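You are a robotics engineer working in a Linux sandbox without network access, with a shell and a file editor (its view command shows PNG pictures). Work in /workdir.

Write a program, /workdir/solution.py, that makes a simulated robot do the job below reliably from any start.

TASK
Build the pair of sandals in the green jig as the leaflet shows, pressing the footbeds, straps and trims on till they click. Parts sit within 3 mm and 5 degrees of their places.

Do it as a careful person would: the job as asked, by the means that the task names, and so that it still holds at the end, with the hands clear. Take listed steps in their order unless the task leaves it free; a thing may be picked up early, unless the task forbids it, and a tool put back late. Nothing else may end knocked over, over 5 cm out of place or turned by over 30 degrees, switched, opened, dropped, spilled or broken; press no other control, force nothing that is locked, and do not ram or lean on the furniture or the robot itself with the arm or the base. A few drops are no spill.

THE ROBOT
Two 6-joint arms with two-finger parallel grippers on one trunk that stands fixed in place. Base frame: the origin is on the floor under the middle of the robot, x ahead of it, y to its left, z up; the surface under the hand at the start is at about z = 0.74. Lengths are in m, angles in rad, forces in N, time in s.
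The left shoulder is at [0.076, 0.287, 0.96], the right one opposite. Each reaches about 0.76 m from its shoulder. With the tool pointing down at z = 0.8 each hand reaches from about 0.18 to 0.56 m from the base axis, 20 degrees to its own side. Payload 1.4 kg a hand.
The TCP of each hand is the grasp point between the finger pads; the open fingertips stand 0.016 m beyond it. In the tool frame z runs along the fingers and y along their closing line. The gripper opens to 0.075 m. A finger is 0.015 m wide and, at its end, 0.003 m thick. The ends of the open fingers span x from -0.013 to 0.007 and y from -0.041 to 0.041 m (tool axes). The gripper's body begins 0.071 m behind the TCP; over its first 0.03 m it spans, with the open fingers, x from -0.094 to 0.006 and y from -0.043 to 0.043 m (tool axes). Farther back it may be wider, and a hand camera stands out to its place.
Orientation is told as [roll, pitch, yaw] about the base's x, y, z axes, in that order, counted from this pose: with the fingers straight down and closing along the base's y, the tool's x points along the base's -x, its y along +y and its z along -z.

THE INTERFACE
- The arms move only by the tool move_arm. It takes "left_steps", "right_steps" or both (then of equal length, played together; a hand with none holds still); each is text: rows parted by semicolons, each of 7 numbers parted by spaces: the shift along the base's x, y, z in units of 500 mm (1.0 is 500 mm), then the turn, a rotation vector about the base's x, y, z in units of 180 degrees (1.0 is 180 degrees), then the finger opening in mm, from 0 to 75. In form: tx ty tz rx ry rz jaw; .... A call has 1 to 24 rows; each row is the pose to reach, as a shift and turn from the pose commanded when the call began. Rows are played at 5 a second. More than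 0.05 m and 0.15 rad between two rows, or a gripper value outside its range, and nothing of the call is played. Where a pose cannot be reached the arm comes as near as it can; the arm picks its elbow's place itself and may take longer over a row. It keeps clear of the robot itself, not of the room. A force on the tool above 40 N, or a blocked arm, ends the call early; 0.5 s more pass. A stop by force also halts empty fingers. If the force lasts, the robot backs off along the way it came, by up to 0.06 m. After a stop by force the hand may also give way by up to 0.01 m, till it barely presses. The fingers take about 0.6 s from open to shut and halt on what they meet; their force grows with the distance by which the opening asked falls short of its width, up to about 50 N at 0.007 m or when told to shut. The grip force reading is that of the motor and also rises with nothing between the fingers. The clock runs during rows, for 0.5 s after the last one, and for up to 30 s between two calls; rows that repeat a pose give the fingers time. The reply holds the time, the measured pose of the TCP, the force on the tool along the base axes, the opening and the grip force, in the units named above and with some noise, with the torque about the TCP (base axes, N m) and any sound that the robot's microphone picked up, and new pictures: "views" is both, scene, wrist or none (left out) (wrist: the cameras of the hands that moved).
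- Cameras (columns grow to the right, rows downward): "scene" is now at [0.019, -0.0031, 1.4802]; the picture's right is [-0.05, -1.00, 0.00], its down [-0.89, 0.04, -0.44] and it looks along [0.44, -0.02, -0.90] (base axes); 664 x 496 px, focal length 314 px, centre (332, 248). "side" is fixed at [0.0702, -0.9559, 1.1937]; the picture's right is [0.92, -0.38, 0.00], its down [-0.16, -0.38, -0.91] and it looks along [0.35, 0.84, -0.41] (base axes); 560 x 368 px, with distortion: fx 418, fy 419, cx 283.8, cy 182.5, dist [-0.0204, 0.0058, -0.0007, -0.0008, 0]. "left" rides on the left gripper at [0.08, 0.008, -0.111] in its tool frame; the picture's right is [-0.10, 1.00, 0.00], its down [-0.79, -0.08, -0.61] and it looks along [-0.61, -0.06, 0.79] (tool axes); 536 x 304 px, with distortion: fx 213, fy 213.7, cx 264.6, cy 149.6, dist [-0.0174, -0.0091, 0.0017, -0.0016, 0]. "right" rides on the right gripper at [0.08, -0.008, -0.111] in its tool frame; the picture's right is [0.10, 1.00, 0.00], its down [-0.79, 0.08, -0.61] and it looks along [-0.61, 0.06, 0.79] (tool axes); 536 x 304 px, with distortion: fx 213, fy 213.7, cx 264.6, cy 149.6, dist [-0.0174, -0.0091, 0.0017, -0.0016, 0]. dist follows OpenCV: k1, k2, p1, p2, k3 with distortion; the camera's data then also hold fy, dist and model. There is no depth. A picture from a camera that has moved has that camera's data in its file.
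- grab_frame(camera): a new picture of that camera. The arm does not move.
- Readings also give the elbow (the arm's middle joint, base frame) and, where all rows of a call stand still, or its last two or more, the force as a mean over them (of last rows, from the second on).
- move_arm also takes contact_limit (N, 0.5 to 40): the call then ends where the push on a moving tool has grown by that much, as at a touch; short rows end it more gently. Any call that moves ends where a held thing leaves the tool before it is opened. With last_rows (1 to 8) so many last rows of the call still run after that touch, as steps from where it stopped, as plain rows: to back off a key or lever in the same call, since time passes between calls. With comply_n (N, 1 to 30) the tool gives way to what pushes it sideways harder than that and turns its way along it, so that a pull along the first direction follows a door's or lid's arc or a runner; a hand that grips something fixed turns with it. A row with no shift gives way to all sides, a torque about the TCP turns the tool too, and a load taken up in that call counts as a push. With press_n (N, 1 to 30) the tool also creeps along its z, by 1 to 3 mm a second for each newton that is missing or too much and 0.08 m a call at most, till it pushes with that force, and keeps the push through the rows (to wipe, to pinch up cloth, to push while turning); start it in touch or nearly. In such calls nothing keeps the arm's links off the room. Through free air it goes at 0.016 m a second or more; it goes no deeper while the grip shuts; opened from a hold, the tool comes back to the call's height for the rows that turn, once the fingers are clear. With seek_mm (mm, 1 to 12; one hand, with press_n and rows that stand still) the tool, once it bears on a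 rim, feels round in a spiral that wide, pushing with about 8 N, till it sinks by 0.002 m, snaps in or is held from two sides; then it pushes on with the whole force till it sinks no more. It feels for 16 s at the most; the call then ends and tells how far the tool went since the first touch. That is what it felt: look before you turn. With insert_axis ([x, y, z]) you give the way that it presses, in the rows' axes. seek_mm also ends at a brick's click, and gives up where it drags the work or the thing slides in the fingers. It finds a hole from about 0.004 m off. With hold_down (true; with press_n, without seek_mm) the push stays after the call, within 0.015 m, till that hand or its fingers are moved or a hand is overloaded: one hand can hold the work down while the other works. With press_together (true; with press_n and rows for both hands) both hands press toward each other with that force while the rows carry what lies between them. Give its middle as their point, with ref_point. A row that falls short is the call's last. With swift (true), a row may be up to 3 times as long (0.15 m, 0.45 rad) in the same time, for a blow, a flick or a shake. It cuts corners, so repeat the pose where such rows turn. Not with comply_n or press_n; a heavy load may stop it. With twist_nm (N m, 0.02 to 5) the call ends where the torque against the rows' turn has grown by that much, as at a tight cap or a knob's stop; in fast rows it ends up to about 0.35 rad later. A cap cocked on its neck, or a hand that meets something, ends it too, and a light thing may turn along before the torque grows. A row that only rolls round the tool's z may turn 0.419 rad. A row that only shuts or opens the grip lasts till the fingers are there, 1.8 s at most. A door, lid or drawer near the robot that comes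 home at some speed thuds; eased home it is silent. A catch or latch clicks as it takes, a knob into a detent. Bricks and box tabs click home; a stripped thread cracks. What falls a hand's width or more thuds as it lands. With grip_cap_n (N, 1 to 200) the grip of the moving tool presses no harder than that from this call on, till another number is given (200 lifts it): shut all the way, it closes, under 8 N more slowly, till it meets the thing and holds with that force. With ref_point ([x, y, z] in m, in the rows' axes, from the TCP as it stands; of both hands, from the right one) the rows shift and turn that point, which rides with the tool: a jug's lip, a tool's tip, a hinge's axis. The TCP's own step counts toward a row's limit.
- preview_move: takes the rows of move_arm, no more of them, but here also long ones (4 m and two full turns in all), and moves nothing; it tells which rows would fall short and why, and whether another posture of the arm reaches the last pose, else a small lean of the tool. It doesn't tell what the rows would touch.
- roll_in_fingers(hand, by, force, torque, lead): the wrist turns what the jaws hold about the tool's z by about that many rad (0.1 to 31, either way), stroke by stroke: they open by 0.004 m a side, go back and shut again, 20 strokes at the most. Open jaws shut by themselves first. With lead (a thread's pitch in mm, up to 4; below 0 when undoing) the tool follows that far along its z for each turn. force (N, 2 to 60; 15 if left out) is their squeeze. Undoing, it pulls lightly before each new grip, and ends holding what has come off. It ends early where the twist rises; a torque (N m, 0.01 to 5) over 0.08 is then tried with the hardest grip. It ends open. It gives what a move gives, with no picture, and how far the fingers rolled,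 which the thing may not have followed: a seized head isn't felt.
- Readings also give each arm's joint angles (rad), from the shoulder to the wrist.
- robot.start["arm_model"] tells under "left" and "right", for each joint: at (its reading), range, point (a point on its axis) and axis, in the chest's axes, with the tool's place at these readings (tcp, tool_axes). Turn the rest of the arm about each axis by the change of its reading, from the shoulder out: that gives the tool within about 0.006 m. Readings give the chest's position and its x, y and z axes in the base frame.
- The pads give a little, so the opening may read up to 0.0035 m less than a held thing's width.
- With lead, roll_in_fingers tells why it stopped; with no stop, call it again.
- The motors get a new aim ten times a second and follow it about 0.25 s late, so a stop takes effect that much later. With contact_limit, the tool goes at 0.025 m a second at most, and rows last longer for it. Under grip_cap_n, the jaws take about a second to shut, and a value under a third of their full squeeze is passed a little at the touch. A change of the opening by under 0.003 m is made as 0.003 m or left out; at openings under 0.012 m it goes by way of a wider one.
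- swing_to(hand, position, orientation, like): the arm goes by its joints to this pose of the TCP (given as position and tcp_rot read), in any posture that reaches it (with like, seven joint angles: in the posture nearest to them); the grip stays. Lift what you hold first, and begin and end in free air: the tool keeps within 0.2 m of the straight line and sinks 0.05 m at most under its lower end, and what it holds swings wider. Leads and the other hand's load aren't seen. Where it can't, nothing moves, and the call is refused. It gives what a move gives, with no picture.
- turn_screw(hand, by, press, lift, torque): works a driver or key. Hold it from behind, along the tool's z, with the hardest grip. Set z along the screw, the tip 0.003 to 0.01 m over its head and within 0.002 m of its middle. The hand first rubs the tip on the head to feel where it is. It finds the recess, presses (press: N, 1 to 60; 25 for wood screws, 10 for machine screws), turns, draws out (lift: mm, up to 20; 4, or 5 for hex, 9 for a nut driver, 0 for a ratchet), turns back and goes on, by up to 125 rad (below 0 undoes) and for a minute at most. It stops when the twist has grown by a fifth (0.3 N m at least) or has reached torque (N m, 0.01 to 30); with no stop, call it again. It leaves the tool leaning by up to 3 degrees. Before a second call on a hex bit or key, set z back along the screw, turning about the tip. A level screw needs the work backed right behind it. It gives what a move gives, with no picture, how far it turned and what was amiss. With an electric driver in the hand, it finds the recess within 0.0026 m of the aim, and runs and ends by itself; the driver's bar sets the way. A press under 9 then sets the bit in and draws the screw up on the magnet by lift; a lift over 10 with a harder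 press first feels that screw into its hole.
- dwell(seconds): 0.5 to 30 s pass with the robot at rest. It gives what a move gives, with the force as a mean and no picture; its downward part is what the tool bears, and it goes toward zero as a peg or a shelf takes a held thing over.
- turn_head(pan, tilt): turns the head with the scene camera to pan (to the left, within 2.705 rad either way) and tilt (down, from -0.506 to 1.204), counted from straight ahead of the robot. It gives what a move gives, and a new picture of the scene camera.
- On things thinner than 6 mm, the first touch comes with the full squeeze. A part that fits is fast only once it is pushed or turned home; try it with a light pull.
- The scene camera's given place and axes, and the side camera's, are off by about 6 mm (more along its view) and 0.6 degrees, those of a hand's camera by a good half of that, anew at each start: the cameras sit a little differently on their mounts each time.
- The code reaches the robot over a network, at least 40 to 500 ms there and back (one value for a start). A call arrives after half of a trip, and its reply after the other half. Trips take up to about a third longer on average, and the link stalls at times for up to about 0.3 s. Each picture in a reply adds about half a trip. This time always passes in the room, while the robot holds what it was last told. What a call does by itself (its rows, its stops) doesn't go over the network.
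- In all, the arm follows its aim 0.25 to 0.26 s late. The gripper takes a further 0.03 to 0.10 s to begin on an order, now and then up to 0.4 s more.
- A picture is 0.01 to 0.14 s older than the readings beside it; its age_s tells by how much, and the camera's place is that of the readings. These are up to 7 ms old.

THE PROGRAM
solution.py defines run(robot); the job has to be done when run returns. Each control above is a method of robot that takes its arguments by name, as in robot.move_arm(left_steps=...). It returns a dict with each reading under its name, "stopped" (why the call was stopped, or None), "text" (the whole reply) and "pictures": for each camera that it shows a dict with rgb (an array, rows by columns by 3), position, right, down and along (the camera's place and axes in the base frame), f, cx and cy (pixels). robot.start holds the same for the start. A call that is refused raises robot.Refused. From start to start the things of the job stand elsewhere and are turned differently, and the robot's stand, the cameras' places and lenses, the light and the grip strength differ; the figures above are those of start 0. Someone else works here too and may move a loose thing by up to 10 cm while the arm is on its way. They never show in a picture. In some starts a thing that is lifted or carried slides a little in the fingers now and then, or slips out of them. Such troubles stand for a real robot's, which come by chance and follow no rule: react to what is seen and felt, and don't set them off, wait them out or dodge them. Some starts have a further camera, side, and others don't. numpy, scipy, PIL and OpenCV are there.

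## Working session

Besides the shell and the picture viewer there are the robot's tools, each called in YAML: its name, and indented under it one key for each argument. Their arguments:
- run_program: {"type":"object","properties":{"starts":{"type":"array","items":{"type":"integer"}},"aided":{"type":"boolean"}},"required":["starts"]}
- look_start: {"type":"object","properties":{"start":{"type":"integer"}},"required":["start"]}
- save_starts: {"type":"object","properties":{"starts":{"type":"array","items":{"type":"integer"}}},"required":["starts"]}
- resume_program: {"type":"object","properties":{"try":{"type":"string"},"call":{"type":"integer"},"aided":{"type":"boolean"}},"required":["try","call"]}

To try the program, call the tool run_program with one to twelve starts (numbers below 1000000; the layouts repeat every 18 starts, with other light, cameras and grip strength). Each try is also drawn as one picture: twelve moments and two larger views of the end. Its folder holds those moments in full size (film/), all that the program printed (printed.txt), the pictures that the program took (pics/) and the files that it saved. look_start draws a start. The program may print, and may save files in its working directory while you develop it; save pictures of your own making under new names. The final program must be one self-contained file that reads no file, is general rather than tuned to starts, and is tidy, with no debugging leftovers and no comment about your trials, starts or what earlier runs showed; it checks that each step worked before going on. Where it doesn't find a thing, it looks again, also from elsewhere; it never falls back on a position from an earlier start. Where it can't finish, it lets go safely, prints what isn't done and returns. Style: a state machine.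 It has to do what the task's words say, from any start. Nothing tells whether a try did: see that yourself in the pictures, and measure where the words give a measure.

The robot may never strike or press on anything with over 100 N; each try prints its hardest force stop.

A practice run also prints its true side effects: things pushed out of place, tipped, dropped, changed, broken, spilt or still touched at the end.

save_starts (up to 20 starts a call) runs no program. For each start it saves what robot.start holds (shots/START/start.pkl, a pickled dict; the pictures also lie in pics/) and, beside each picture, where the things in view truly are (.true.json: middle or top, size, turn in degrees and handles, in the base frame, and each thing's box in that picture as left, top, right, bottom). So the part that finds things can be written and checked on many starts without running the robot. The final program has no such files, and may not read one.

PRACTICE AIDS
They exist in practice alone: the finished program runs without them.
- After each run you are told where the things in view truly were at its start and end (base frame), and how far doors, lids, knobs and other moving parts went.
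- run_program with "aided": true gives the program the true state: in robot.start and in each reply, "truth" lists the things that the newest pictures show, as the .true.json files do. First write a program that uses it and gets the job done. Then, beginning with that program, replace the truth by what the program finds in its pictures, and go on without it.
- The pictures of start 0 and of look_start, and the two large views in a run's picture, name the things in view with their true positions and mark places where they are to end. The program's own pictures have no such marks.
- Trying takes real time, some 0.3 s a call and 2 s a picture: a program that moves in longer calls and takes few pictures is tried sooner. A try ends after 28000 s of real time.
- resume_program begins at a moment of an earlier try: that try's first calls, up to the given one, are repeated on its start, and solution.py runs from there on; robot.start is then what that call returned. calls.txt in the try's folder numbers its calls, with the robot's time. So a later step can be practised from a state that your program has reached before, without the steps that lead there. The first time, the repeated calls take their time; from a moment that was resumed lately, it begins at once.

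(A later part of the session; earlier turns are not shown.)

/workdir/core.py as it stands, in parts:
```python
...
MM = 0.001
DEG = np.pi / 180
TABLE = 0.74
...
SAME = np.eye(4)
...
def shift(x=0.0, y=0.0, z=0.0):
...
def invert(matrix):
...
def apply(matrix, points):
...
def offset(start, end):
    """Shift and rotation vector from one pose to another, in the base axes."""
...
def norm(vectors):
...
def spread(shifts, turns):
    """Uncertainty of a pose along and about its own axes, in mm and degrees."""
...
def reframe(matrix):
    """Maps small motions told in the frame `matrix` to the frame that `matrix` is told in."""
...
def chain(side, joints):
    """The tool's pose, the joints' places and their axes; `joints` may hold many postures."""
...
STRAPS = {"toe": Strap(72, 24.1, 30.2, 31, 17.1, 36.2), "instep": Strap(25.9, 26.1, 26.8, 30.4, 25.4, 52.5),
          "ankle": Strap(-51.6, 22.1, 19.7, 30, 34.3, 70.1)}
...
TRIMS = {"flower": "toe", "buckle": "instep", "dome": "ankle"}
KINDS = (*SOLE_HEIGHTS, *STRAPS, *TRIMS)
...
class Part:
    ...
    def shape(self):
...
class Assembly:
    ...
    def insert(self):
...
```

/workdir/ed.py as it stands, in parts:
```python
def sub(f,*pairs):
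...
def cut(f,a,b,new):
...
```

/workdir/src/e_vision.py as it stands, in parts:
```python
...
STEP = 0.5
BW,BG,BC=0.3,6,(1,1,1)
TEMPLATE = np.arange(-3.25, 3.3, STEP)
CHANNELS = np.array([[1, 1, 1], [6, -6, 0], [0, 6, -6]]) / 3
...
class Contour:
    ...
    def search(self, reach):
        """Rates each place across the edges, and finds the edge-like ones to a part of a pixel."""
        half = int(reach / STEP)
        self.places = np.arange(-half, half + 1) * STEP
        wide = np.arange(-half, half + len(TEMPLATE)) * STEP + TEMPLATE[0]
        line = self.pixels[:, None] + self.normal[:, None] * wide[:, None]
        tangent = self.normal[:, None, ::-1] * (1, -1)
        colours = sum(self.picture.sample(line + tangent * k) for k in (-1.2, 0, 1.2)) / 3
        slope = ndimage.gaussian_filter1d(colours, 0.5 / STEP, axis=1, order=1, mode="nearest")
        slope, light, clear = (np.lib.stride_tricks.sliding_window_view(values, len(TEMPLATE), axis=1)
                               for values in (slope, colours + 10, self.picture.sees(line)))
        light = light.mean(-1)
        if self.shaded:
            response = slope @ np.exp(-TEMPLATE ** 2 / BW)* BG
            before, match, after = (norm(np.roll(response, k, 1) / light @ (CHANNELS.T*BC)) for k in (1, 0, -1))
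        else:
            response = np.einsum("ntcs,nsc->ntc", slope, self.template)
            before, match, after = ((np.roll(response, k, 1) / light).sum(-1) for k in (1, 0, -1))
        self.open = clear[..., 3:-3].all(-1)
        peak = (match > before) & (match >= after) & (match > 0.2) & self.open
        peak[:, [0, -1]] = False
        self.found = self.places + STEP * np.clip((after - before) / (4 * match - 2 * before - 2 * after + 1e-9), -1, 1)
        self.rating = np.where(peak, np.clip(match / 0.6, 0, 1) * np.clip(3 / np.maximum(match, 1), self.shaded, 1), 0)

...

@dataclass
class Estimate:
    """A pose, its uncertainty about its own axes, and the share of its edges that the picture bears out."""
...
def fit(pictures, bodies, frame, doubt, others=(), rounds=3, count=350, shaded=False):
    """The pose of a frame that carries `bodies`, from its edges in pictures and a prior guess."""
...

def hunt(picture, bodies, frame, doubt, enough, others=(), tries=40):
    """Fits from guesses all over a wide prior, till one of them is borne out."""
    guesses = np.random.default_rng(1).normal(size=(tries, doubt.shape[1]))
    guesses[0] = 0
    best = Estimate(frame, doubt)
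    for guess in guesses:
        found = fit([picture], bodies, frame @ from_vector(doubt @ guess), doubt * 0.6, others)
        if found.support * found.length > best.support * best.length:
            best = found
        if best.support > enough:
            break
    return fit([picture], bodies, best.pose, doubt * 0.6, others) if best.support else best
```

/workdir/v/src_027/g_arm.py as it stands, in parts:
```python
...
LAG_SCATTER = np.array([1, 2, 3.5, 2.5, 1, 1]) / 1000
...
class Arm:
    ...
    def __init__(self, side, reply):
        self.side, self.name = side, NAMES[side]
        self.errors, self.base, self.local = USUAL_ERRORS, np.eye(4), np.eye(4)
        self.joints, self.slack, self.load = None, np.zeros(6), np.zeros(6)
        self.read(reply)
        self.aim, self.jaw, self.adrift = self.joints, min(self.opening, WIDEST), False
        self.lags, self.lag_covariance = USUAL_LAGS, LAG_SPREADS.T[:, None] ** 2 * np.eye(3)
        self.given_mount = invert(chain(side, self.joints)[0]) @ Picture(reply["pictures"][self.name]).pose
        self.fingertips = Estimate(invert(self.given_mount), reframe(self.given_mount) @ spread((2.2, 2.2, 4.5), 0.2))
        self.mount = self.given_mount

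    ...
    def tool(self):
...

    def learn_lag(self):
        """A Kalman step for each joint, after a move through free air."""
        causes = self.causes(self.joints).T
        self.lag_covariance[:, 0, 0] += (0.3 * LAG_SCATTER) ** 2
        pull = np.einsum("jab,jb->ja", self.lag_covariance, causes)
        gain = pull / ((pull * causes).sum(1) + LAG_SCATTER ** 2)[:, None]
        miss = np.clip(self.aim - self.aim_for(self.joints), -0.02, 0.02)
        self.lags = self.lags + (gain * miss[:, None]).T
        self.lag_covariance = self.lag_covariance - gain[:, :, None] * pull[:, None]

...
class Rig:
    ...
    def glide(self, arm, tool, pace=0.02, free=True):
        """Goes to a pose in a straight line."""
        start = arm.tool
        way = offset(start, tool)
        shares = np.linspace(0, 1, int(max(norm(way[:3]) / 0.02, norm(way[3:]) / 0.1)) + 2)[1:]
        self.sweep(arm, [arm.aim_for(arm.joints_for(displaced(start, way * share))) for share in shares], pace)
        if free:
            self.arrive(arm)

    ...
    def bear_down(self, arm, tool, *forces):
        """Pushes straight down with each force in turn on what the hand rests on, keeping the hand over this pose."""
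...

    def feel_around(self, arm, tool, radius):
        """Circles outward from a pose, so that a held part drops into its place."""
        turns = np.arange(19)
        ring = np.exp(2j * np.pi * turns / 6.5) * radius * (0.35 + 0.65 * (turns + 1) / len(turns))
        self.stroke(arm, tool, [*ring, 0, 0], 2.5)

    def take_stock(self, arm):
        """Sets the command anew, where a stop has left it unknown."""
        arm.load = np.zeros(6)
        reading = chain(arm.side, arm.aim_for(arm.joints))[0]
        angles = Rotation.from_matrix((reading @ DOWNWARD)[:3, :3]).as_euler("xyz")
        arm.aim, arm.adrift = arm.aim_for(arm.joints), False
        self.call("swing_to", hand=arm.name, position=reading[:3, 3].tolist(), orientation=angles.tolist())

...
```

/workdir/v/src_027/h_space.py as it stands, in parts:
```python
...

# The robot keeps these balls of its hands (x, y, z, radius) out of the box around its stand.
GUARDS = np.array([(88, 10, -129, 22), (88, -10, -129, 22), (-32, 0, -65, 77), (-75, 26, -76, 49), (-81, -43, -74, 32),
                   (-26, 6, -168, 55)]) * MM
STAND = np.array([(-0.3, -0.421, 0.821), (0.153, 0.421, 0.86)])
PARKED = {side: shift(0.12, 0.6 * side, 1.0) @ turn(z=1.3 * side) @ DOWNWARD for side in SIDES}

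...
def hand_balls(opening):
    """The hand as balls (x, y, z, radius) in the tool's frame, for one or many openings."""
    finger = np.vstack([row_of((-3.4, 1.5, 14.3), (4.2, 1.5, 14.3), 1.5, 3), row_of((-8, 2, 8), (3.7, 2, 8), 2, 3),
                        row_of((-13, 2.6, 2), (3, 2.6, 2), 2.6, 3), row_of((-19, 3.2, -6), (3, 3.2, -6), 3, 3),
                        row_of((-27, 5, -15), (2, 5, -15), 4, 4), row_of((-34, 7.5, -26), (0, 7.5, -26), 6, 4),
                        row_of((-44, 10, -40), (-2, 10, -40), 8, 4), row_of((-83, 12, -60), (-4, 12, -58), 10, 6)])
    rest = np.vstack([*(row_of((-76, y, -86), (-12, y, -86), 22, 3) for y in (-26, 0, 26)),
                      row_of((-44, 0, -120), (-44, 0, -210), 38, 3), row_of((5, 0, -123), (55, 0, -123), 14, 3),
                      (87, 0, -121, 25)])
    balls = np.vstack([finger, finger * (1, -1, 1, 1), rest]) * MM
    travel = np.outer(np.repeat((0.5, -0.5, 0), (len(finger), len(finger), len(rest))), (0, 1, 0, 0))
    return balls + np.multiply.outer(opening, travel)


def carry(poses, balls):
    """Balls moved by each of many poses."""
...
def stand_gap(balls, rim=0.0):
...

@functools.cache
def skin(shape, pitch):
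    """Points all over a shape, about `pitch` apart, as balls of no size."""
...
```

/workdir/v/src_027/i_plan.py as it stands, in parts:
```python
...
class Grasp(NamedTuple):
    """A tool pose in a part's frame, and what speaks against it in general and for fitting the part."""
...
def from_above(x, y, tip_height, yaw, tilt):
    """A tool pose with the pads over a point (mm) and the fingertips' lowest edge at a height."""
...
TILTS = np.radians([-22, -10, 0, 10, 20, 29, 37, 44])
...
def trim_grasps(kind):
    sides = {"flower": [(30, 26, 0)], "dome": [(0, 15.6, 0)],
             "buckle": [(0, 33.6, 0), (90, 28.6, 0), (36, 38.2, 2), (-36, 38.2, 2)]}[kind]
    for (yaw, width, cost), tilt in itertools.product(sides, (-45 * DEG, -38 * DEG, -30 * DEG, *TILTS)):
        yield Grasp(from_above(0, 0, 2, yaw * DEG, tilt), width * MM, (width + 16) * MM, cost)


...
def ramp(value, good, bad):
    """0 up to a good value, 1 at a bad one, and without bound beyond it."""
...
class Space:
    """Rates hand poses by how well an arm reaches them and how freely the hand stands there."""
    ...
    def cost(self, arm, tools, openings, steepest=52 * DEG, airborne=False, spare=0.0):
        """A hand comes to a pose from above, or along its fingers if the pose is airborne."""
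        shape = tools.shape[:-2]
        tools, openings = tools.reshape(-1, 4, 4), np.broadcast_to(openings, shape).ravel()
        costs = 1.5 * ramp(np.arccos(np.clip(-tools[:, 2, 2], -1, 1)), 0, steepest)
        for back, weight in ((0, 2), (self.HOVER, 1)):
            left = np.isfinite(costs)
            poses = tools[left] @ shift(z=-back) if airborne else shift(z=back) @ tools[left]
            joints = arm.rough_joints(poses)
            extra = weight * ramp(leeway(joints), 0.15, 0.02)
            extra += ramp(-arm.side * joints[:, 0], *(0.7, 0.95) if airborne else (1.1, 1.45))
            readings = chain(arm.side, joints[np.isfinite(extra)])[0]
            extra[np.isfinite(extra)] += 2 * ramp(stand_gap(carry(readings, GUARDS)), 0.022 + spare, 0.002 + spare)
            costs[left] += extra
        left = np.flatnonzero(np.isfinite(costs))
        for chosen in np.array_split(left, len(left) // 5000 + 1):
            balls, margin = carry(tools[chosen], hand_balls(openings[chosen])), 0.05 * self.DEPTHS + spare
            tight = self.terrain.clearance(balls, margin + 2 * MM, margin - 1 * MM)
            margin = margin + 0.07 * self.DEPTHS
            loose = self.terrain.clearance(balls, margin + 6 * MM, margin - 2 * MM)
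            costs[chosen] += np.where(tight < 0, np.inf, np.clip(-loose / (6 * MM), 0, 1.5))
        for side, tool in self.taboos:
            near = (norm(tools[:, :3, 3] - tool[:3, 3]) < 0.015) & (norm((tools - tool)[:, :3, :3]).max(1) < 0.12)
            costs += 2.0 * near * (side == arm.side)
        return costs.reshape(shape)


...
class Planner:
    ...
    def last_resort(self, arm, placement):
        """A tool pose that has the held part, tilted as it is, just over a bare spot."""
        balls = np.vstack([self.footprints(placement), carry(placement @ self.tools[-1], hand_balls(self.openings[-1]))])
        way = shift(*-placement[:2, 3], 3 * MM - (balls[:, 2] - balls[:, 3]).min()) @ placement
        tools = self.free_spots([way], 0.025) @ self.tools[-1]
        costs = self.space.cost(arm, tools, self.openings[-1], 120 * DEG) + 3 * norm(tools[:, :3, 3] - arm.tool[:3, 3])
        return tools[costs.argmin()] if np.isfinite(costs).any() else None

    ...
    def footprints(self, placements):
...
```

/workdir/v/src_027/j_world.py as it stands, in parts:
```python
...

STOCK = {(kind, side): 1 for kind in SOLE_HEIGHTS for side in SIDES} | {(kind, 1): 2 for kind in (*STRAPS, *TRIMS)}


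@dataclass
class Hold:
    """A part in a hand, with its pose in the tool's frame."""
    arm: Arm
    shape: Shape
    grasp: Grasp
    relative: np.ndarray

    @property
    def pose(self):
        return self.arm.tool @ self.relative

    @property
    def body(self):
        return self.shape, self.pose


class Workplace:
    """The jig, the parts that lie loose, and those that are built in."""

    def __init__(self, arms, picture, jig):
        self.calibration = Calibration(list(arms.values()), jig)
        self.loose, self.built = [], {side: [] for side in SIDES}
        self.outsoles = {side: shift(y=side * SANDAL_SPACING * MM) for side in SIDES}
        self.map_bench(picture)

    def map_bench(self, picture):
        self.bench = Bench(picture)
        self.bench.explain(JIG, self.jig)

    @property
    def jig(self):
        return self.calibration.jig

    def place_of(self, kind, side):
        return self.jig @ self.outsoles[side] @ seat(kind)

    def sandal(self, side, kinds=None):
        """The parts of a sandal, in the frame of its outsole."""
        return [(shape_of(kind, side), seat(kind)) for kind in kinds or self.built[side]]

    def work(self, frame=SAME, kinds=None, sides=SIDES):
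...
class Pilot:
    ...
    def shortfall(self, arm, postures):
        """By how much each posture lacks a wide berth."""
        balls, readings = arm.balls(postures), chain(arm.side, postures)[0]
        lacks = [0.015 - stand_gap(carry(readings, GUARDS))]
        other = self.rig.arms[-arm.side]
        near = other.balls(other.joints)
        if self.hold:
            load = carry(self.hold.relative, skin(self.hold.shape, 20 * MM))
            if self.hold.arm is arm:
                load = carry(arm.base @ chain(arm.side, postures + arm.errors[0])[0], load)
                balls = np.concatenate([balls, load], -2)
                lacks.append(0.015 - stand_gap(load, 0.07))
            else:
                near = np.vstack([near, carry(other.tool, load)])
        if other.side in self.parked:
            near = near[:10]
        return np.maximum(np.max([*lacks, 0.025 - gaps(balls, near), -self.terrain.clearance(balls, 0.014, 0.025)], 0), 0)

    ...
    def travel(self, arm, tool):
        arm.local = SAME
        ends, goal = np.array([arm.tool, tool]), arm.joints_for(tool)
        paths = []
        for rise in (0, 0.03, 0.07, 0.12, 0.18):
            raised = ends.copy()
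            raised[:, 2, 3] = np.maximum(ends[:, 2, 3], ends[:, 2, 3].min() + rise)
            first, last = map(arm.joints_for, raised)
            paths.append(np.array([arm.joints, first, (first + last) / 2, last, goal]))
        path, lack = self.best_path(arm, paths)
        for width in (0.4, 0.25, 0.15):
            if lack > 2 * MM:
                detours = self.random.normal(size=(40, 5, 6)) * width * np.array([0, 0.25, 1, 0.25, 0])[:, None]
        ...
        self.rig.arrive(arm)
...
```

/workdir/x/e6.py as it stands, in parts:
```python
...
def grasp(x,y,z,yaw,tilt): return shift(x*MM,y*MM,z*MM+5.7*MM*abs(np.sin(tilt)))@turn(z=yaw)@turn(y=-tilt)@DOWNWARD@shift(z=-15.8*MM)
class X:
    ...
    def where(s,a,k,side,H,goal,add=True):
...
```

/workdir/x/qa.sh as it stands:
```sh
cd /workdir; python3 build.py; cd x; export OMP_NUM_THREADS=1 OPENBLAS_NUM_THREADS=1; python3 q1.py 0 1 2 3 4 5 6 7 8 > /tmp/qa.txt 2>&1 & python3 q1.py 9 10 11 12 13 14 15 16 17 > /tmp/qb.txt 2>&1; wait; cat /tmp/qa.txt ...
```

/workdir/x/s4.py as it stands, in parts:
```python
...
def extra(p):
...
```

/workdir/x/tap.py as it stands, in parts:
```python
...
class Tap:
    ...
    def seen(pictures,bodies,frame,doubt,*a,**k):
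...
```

```bash
cd /workdir
cat > v/e1.py <<'E'
import sys;sys.path.insert(0,'/workdir')
from ed import *
# vision
sub('src/e_vision.py',
 ("BW,BG,BC=0.3,6,(1,1,1)\n",""),
 ("response = slope @ np.exp(-TEMPLATE ** 2 / BW)* BG","response = 6 * slope @ np.exp(-TEMPLATE ** 2 / 0.3)"),
 ("light @ (CHANNELS.T*BC))","light @ CHANNELS.T)"),
 ("def hunt(picture, bodies, frame, doubt, enough, others=(), tries=40):","def hunt(picture, bodies, frame, doubt, enough, others=(), tries=40, shaded=False):"),
 ("doubt * 0.6, others)\n        if found.support * found","doubt * 0.6, others, shaded=shaded)\n        if found.support * found"),
 ("best.pose, doubt * 0.6, others) if","best.pose, doubt * 0.6, others, shaded=shaded) if"))
# the robot's own body
cut('src/h_space.py',"# The robot keeps these balls","PARKED =",'''# The robot keeps these balls of its fingers and hands (x, y, z, radius) out of the box around its stand.
FINGER_GUARDS = np.array([(1.5, 10, 0, 5), (1, 11, -28, 8), (-84, 24, -70, 7)])
HAND_GUARDS = np.array([(72, 0, -133, 16), (-16, 31, -61, 25), (-16, -31, -61, 25), (-68, 40, -72, 17),
                        (-68, -40, -72, 17), (-29, 0, -145, 30)])
STAND = np.array([(-0.3, -0.43, 0.807), (0.172, 0.43, 0.872)])
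''')
sub('src/h_space.py',
 ('''    balls = np.vstack([finger, finger * (1, -1, 1, 1), rest]) * MM
''','''    return opened(finger, rest, opening)


def opened(finger, rest, opening):
    balls = np.vstack([finger, finger * (1, -1, 1, 1), rest]) * MM
'''),
 ('''@functools.cache
def skin(''','''def berth(side, joints, opening):
    """How clear the hand is of the robot's stand, and its camera of the shoulder."""
    tools, places, _ = chain(side, joints)
    balls = carry(tools, opened(FINGER_GUARDS, HAND_GUARDS, opening))
    shoulder = 0.8 * places[..., 0, :] + 0.2 * places[..., 2, :]
    return np.minimum(stand_gap(balls), norm(balls[..., 2 * len(FINGER_GUARDS), :3] - shoulder) - 0.088)


@functools.cache
def skin('''))
sub('src/i_plan.py',
 ('''            readings = chain(arm.side, joints[np.isfinite(extra)])[0]
            extra[np.isfinite(extra)] += 2 * ramp(stand_gap(carry(readings, GUARDS)), 0.022 + spare, 0.002 + spare)
''','''            within = np.isfinite(extra)
            extra[within] += 2 * ramp(berth(arm.side, joints[within], openings[left][within]) - spare, 0.022, 0.003)
'''),
 ('''            near = (norm(tools[:, :3, 3] - tool[:3, 3]) < 0.015) & (norm((tools - tool)[:, :3, :3]).max(1) < 0.12)
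            costs += 2.0 * near * (side == arm.side)
''','''            if side == arm.side:
                costs += 3 * np.exp(-(((tools - tool) / (0.3, 0.3, 0.3, 0.025)) ** 2).sum((1, 2)))
'''),
 ('''    sides = {"flower": [(30, 26, 0)], "dome": [(0, 15.6, 0)],
             "buckle": [(0, 33.6, 0), (90, 28.6, 0), (36, 38.2, 2), (-36, 38.2, 2)]}[kind]
    for (yaw, width, cost), tilt in itertools.product(sides, (-45 * DEG, -38 * DEG, -30 * DEG, *TILTS)):
        yield Grasp(from_above(0, 0, 2, yaw * DEG, tilt), width * MM, (width + 16) * MM, cost)
''','''    """Only the buckle's flat sides tell how it is turned, so it is not fitted in a grasp across its corners."""
    sides = {"flower": [(30, 26.5, 0)], "dome": [(0, 15.6, 0)],
             "buckle": [(0, 33, 0), (90, 29, 0), (40, 38, np.inf), (-40, 38, np.inf)]}[kind]
    for (yaw, width, cost), tilt in itertools.product(sides, (-45 * DEG, -38 * DEG, -30 * DEG, *TILTS)):
        yield Grasp(from_above(0, 0, 1.5, yaw * DEG, tilt), width * MM, (width + 16) * MM, min(cost, 2), cost)
'''),
 ('''        balls = np.vstack([self.footprints(placement), carry(placement @ self.tools[-1], hand_balls(self.openings[-1]))])
        way = shift(*-placement[:2, 3], 3 * MM - (balls[:, 2] - balls[:, 3]).min()) @ placement
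''','''        hand = carry(placement @ self.tools[-1], hand_balls(self.openings[-1]))
        lowest = min(self.footprints(placement)[:, 2].min(), (hand[:, 2] - hand[:, 3] - 0.05 * Space.DEPTHS).min())
        way = shift(*-placement[:2, 3], 1 * MM - lowest) @ placement
'''))
sub('src/j_world.py',
 ('''        balls, readings = arm.balls(postures), chain(arm.side, postures)[0]
        lacks = [0.015 - stand_gap(carry(readings, GUARDS))]
''','''        balls, lacks = arm.balls(postures), [0.015 - berth(arm.side, postures, arm.jaw or arm.opening)]
'''),
 ("stand_gap(load, 0.07)","stand_gap(load, 0.06)"),
 ('''        for rise in (0, 0.03, 0.07, 0.12, 0.18):
            raised = ends.copy()
''','''        for rise, least in itertools.product((0, 0.03, 0.07, 0.12, 0.18), (0, 0.25)):
            raised = ends.copy()
            raised[:, 0, 3] = np.where(abs(ends[:, 1, 3]) < STAND[1, 1], np.maximum(ends[:, 0, 3], least), ends[:, 0, 3])
'''))
cut('src/j_world.py','@dataclass\nclass Hold','class Workplace','''class Hold:
    """A part in a hand, with its pose in the tool's frame as it was taken and as it was last seen."""

    def __init__(self, arm, part, grasp, relative):
        self.arm, self.kind, self.shape, self.grasp = arm, part.kind, part.shape, grasp
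        self.taken = self.relative = relative
        self.slid = False

    @property
    def pose(self):
        return self.arm.tool @ self.relative

    @property
    def body(self):
        return self.shape, self.pose

    @property
    def sight(self):
        """The direction from the part to the hand's camera, in the part's frame."""
        way = (invert(self.taken) @ self.arm.mount)[:3, 3]
        return way / norm(way)

    @property
    def firm(self):
        return max(self.grasp.width - 8 * MM, 0.6 * MM) < self.arm.opening < self.grasp.width + 6 * MM

    def find(self, picture, others=()):
        """Finds the part between the fingers; a trim is too small to show its distance and its tilt."""
        bodies, others, frame = [(self.shape, SAME)], self.arm.fingers + list(others), self.arm.tool @ self.taken
        doubt = wide = reframe(invert(self.taken)) @ spread((2, 0.7, 2), (1.5, 4, 2))
        if self.kind in TRIMS:
            doubt = spread(1.5, 0.3)
            doubt[:3] -= 0.9 * np.outer(self.sight, self.sight) @ doubt[:3]
        found = fit([picture], bodies, frame, doubt, others, shaded=True)
        if found.support < 0.65:
            other = hunt(picture, bodies, frame, 3 * wide, 0.7, others, 12, shaded=True)
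            if other.support > found.support + 0.15:
                found, self.taken, self.slid = other, invert(self.arm.tool) @ other.pose, True
        if found.support > CLEAR[self.kind]:
            self.relative = invert(self.arm.tool) @ found.pose
        return found.support > CLEAR[self.kind]


''')
sub('src/j_world.py',("for kind in (*STRAPS, *TRIMS)}\n","for kind in (*STRAPS, *TRIMS)}\nCLEAR = dict.fromkeys(KINDS, 0.5) | dict.fromkeys(TRIMS, 0.35)\n"))
# moving
cut('src/g_arm.py','    def feel_around','    def take_stock','''    def feel_bench(self, arm, tool):
        """Sets the hand's height right by a light touch of the fingertips on the bench below a pose."""
        self.glide(arm, shift(z=6 * MM) @ tool)
        self.glide(arm, shift(z=-6 * MM) @ tool, 0.004, free=False)
        self.bear_down(arm, tool, 3)
        lowest = min(apply(placement, shape.points)[:, 2].min() for shape, placement in arm.fingers)
        arm.local = shift(z=np.clip(TABLE - lowest, -6 * MM, 6 * MM)) @ arm.local

''')
sub('src/g_arm.py',
 ('''        start = arm.tool
        way = offset(start, tool)
''','''        arm.load = np.zeros(6)
        start = arm.tool
        way = offset(start, tool)
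'''),
 ('''    def learn_lag(self):
        """A Kalman step for each joint, after a move through free air."""
        causes = self.causes(self.joints).T
        self.lag_covariance[:, 0, 0] += (0.3 * LAG_SCATTER) ** 2
''','''    def learn_lag(self):
        """A Kalman step for each joint, after a move through free air."""
        causes = self.causes(self.joints).T
        self.lag_covariance[:, 0, 0] += (min(0.3 + 2 * abs(self.joints - self.learnt_at).max(), 1.2) * LAG_SCATTER) ** 2
        self.learnt_at = self.joints
'''),
 ("        self.given_mount = invert(chain","        self.learnt_at = self.joints\n        self.given_mount = invert(chain"))
E
python3 v/e1.py && sed -n 1,30p x/q1.py && cat x/qa.sh
```

```text
from lay import *
import sys
class FakeBench: pass
def world(s):
    st=start(s);P=Picture(st['pictures']['scene']);f=fit([P],[(p.shape,p.pose) for p in layout(s)],I4,reframe(P.pose)@spread((6,6,10),.6),count=900);P.pose=invert(f.pose)@P.pose;J=find_jig(P);B=FakeBench()
    if J is None: J=max((fit([P],[(JIG,I4)],shift(x,y,.748),spread((3,3,.01),(.01,.01,1))) for x in(.35,.4,.45,.5,.55) for y in(-.08,-.03,.02,.07)),key=lambda f:f.support*f.length).pose
    G=Terrain.grid();x,y=G[...,0]-J[0,3],G[...,1]-J[1,3]
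    B.ground=(TABLE+np.where(abs(y)<.21,np.clip((x-.17)/np.tan(15*DEG),0,.26),0)).astype(np.float32)
    B.inner=((x>-.25)&(abs(y)<.62)&(x<.35)&(G[...,0]>.2)).astype(np.uint8)
    arms={sd:Arm(sd,st) for sd in SIDES}
    return J,B,arms,layout(s)
tilt=lambda T:np.degrees(np.arccos(np.clip(-T[2,2],-1,1)))
def plan_all(s,hook=None):
    J,B,arms,parts=world(s);placed=[(JIG,J)];out=[]
    done=[(JIG,J)]+[(shape_of(k,sd),J@shift(y=sd*.0581)@seat(k)) for k in KINDS[:6] for sd in SIDES]
    def planner(p,sp,side,held=None): return Planner(sp,B,p,J@shift(y=side*.0581)@seat(p.kind),grasps_of(p.kind,p.side)+([held._replace(cost=np.inf)] if held else []))
    def stage():
        for p in [p for p in parts if p.kind in TRIMS]:
            side=1 if p.centre[1]>J[1,3] else -1
            if np.isfinite(Space(arms,Terrain(B.ground,done)).takings(p.pose,grasps_of(*p.identity)).min()): continue
            rest=[q.body for q in parts if q is not p];sp=Space(arms,Terrain(B.ground,done+rest))
            k=planner(p,sp,side).early_pick(Space(arms,Terrain(B.ground,placed+rest)))
            if k:
                st=planner(p,sp,side,k.grasp).next_step(k.arm.side,True)
                out.append('STAGE inf %s %s->%s %s%d'%(p.kind,(p.pose[:2,3]*1000).round(),(st.pose[:2,3]*1000).round(),k.arm.name[0],tilt(p.pose@k.grasp.tool)));p.pose=st.pose
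    for kind in KINDS:
        free=[1,-1]
        if kind in KINDS[:6]: stage()
        for p in sorted([p for p in parts if p.kind==kind],key=lambda p:-abs(p.centre[1])):
            side=p.side if kind in SOLE_HEIGHTS else (1 if p.centre[1]>J[1,3] else -1) if len(free)==2 else free[0]
cd /workdir; python3 build.py; cd x; export OMP_NUM_THREADS=1 OPENBLAS_NUM_THREADS=1; python3 q1.py 0 1 2 3 4 5 6 7 8 > /tmp/qa.txt 2>&1 & python3 q1.py 9 10 11 12 13 14 15 16 17 > /tmp/qb.txt 2>&1; wait; cat /tmp/qa.txt /tmp/qb.txt
```

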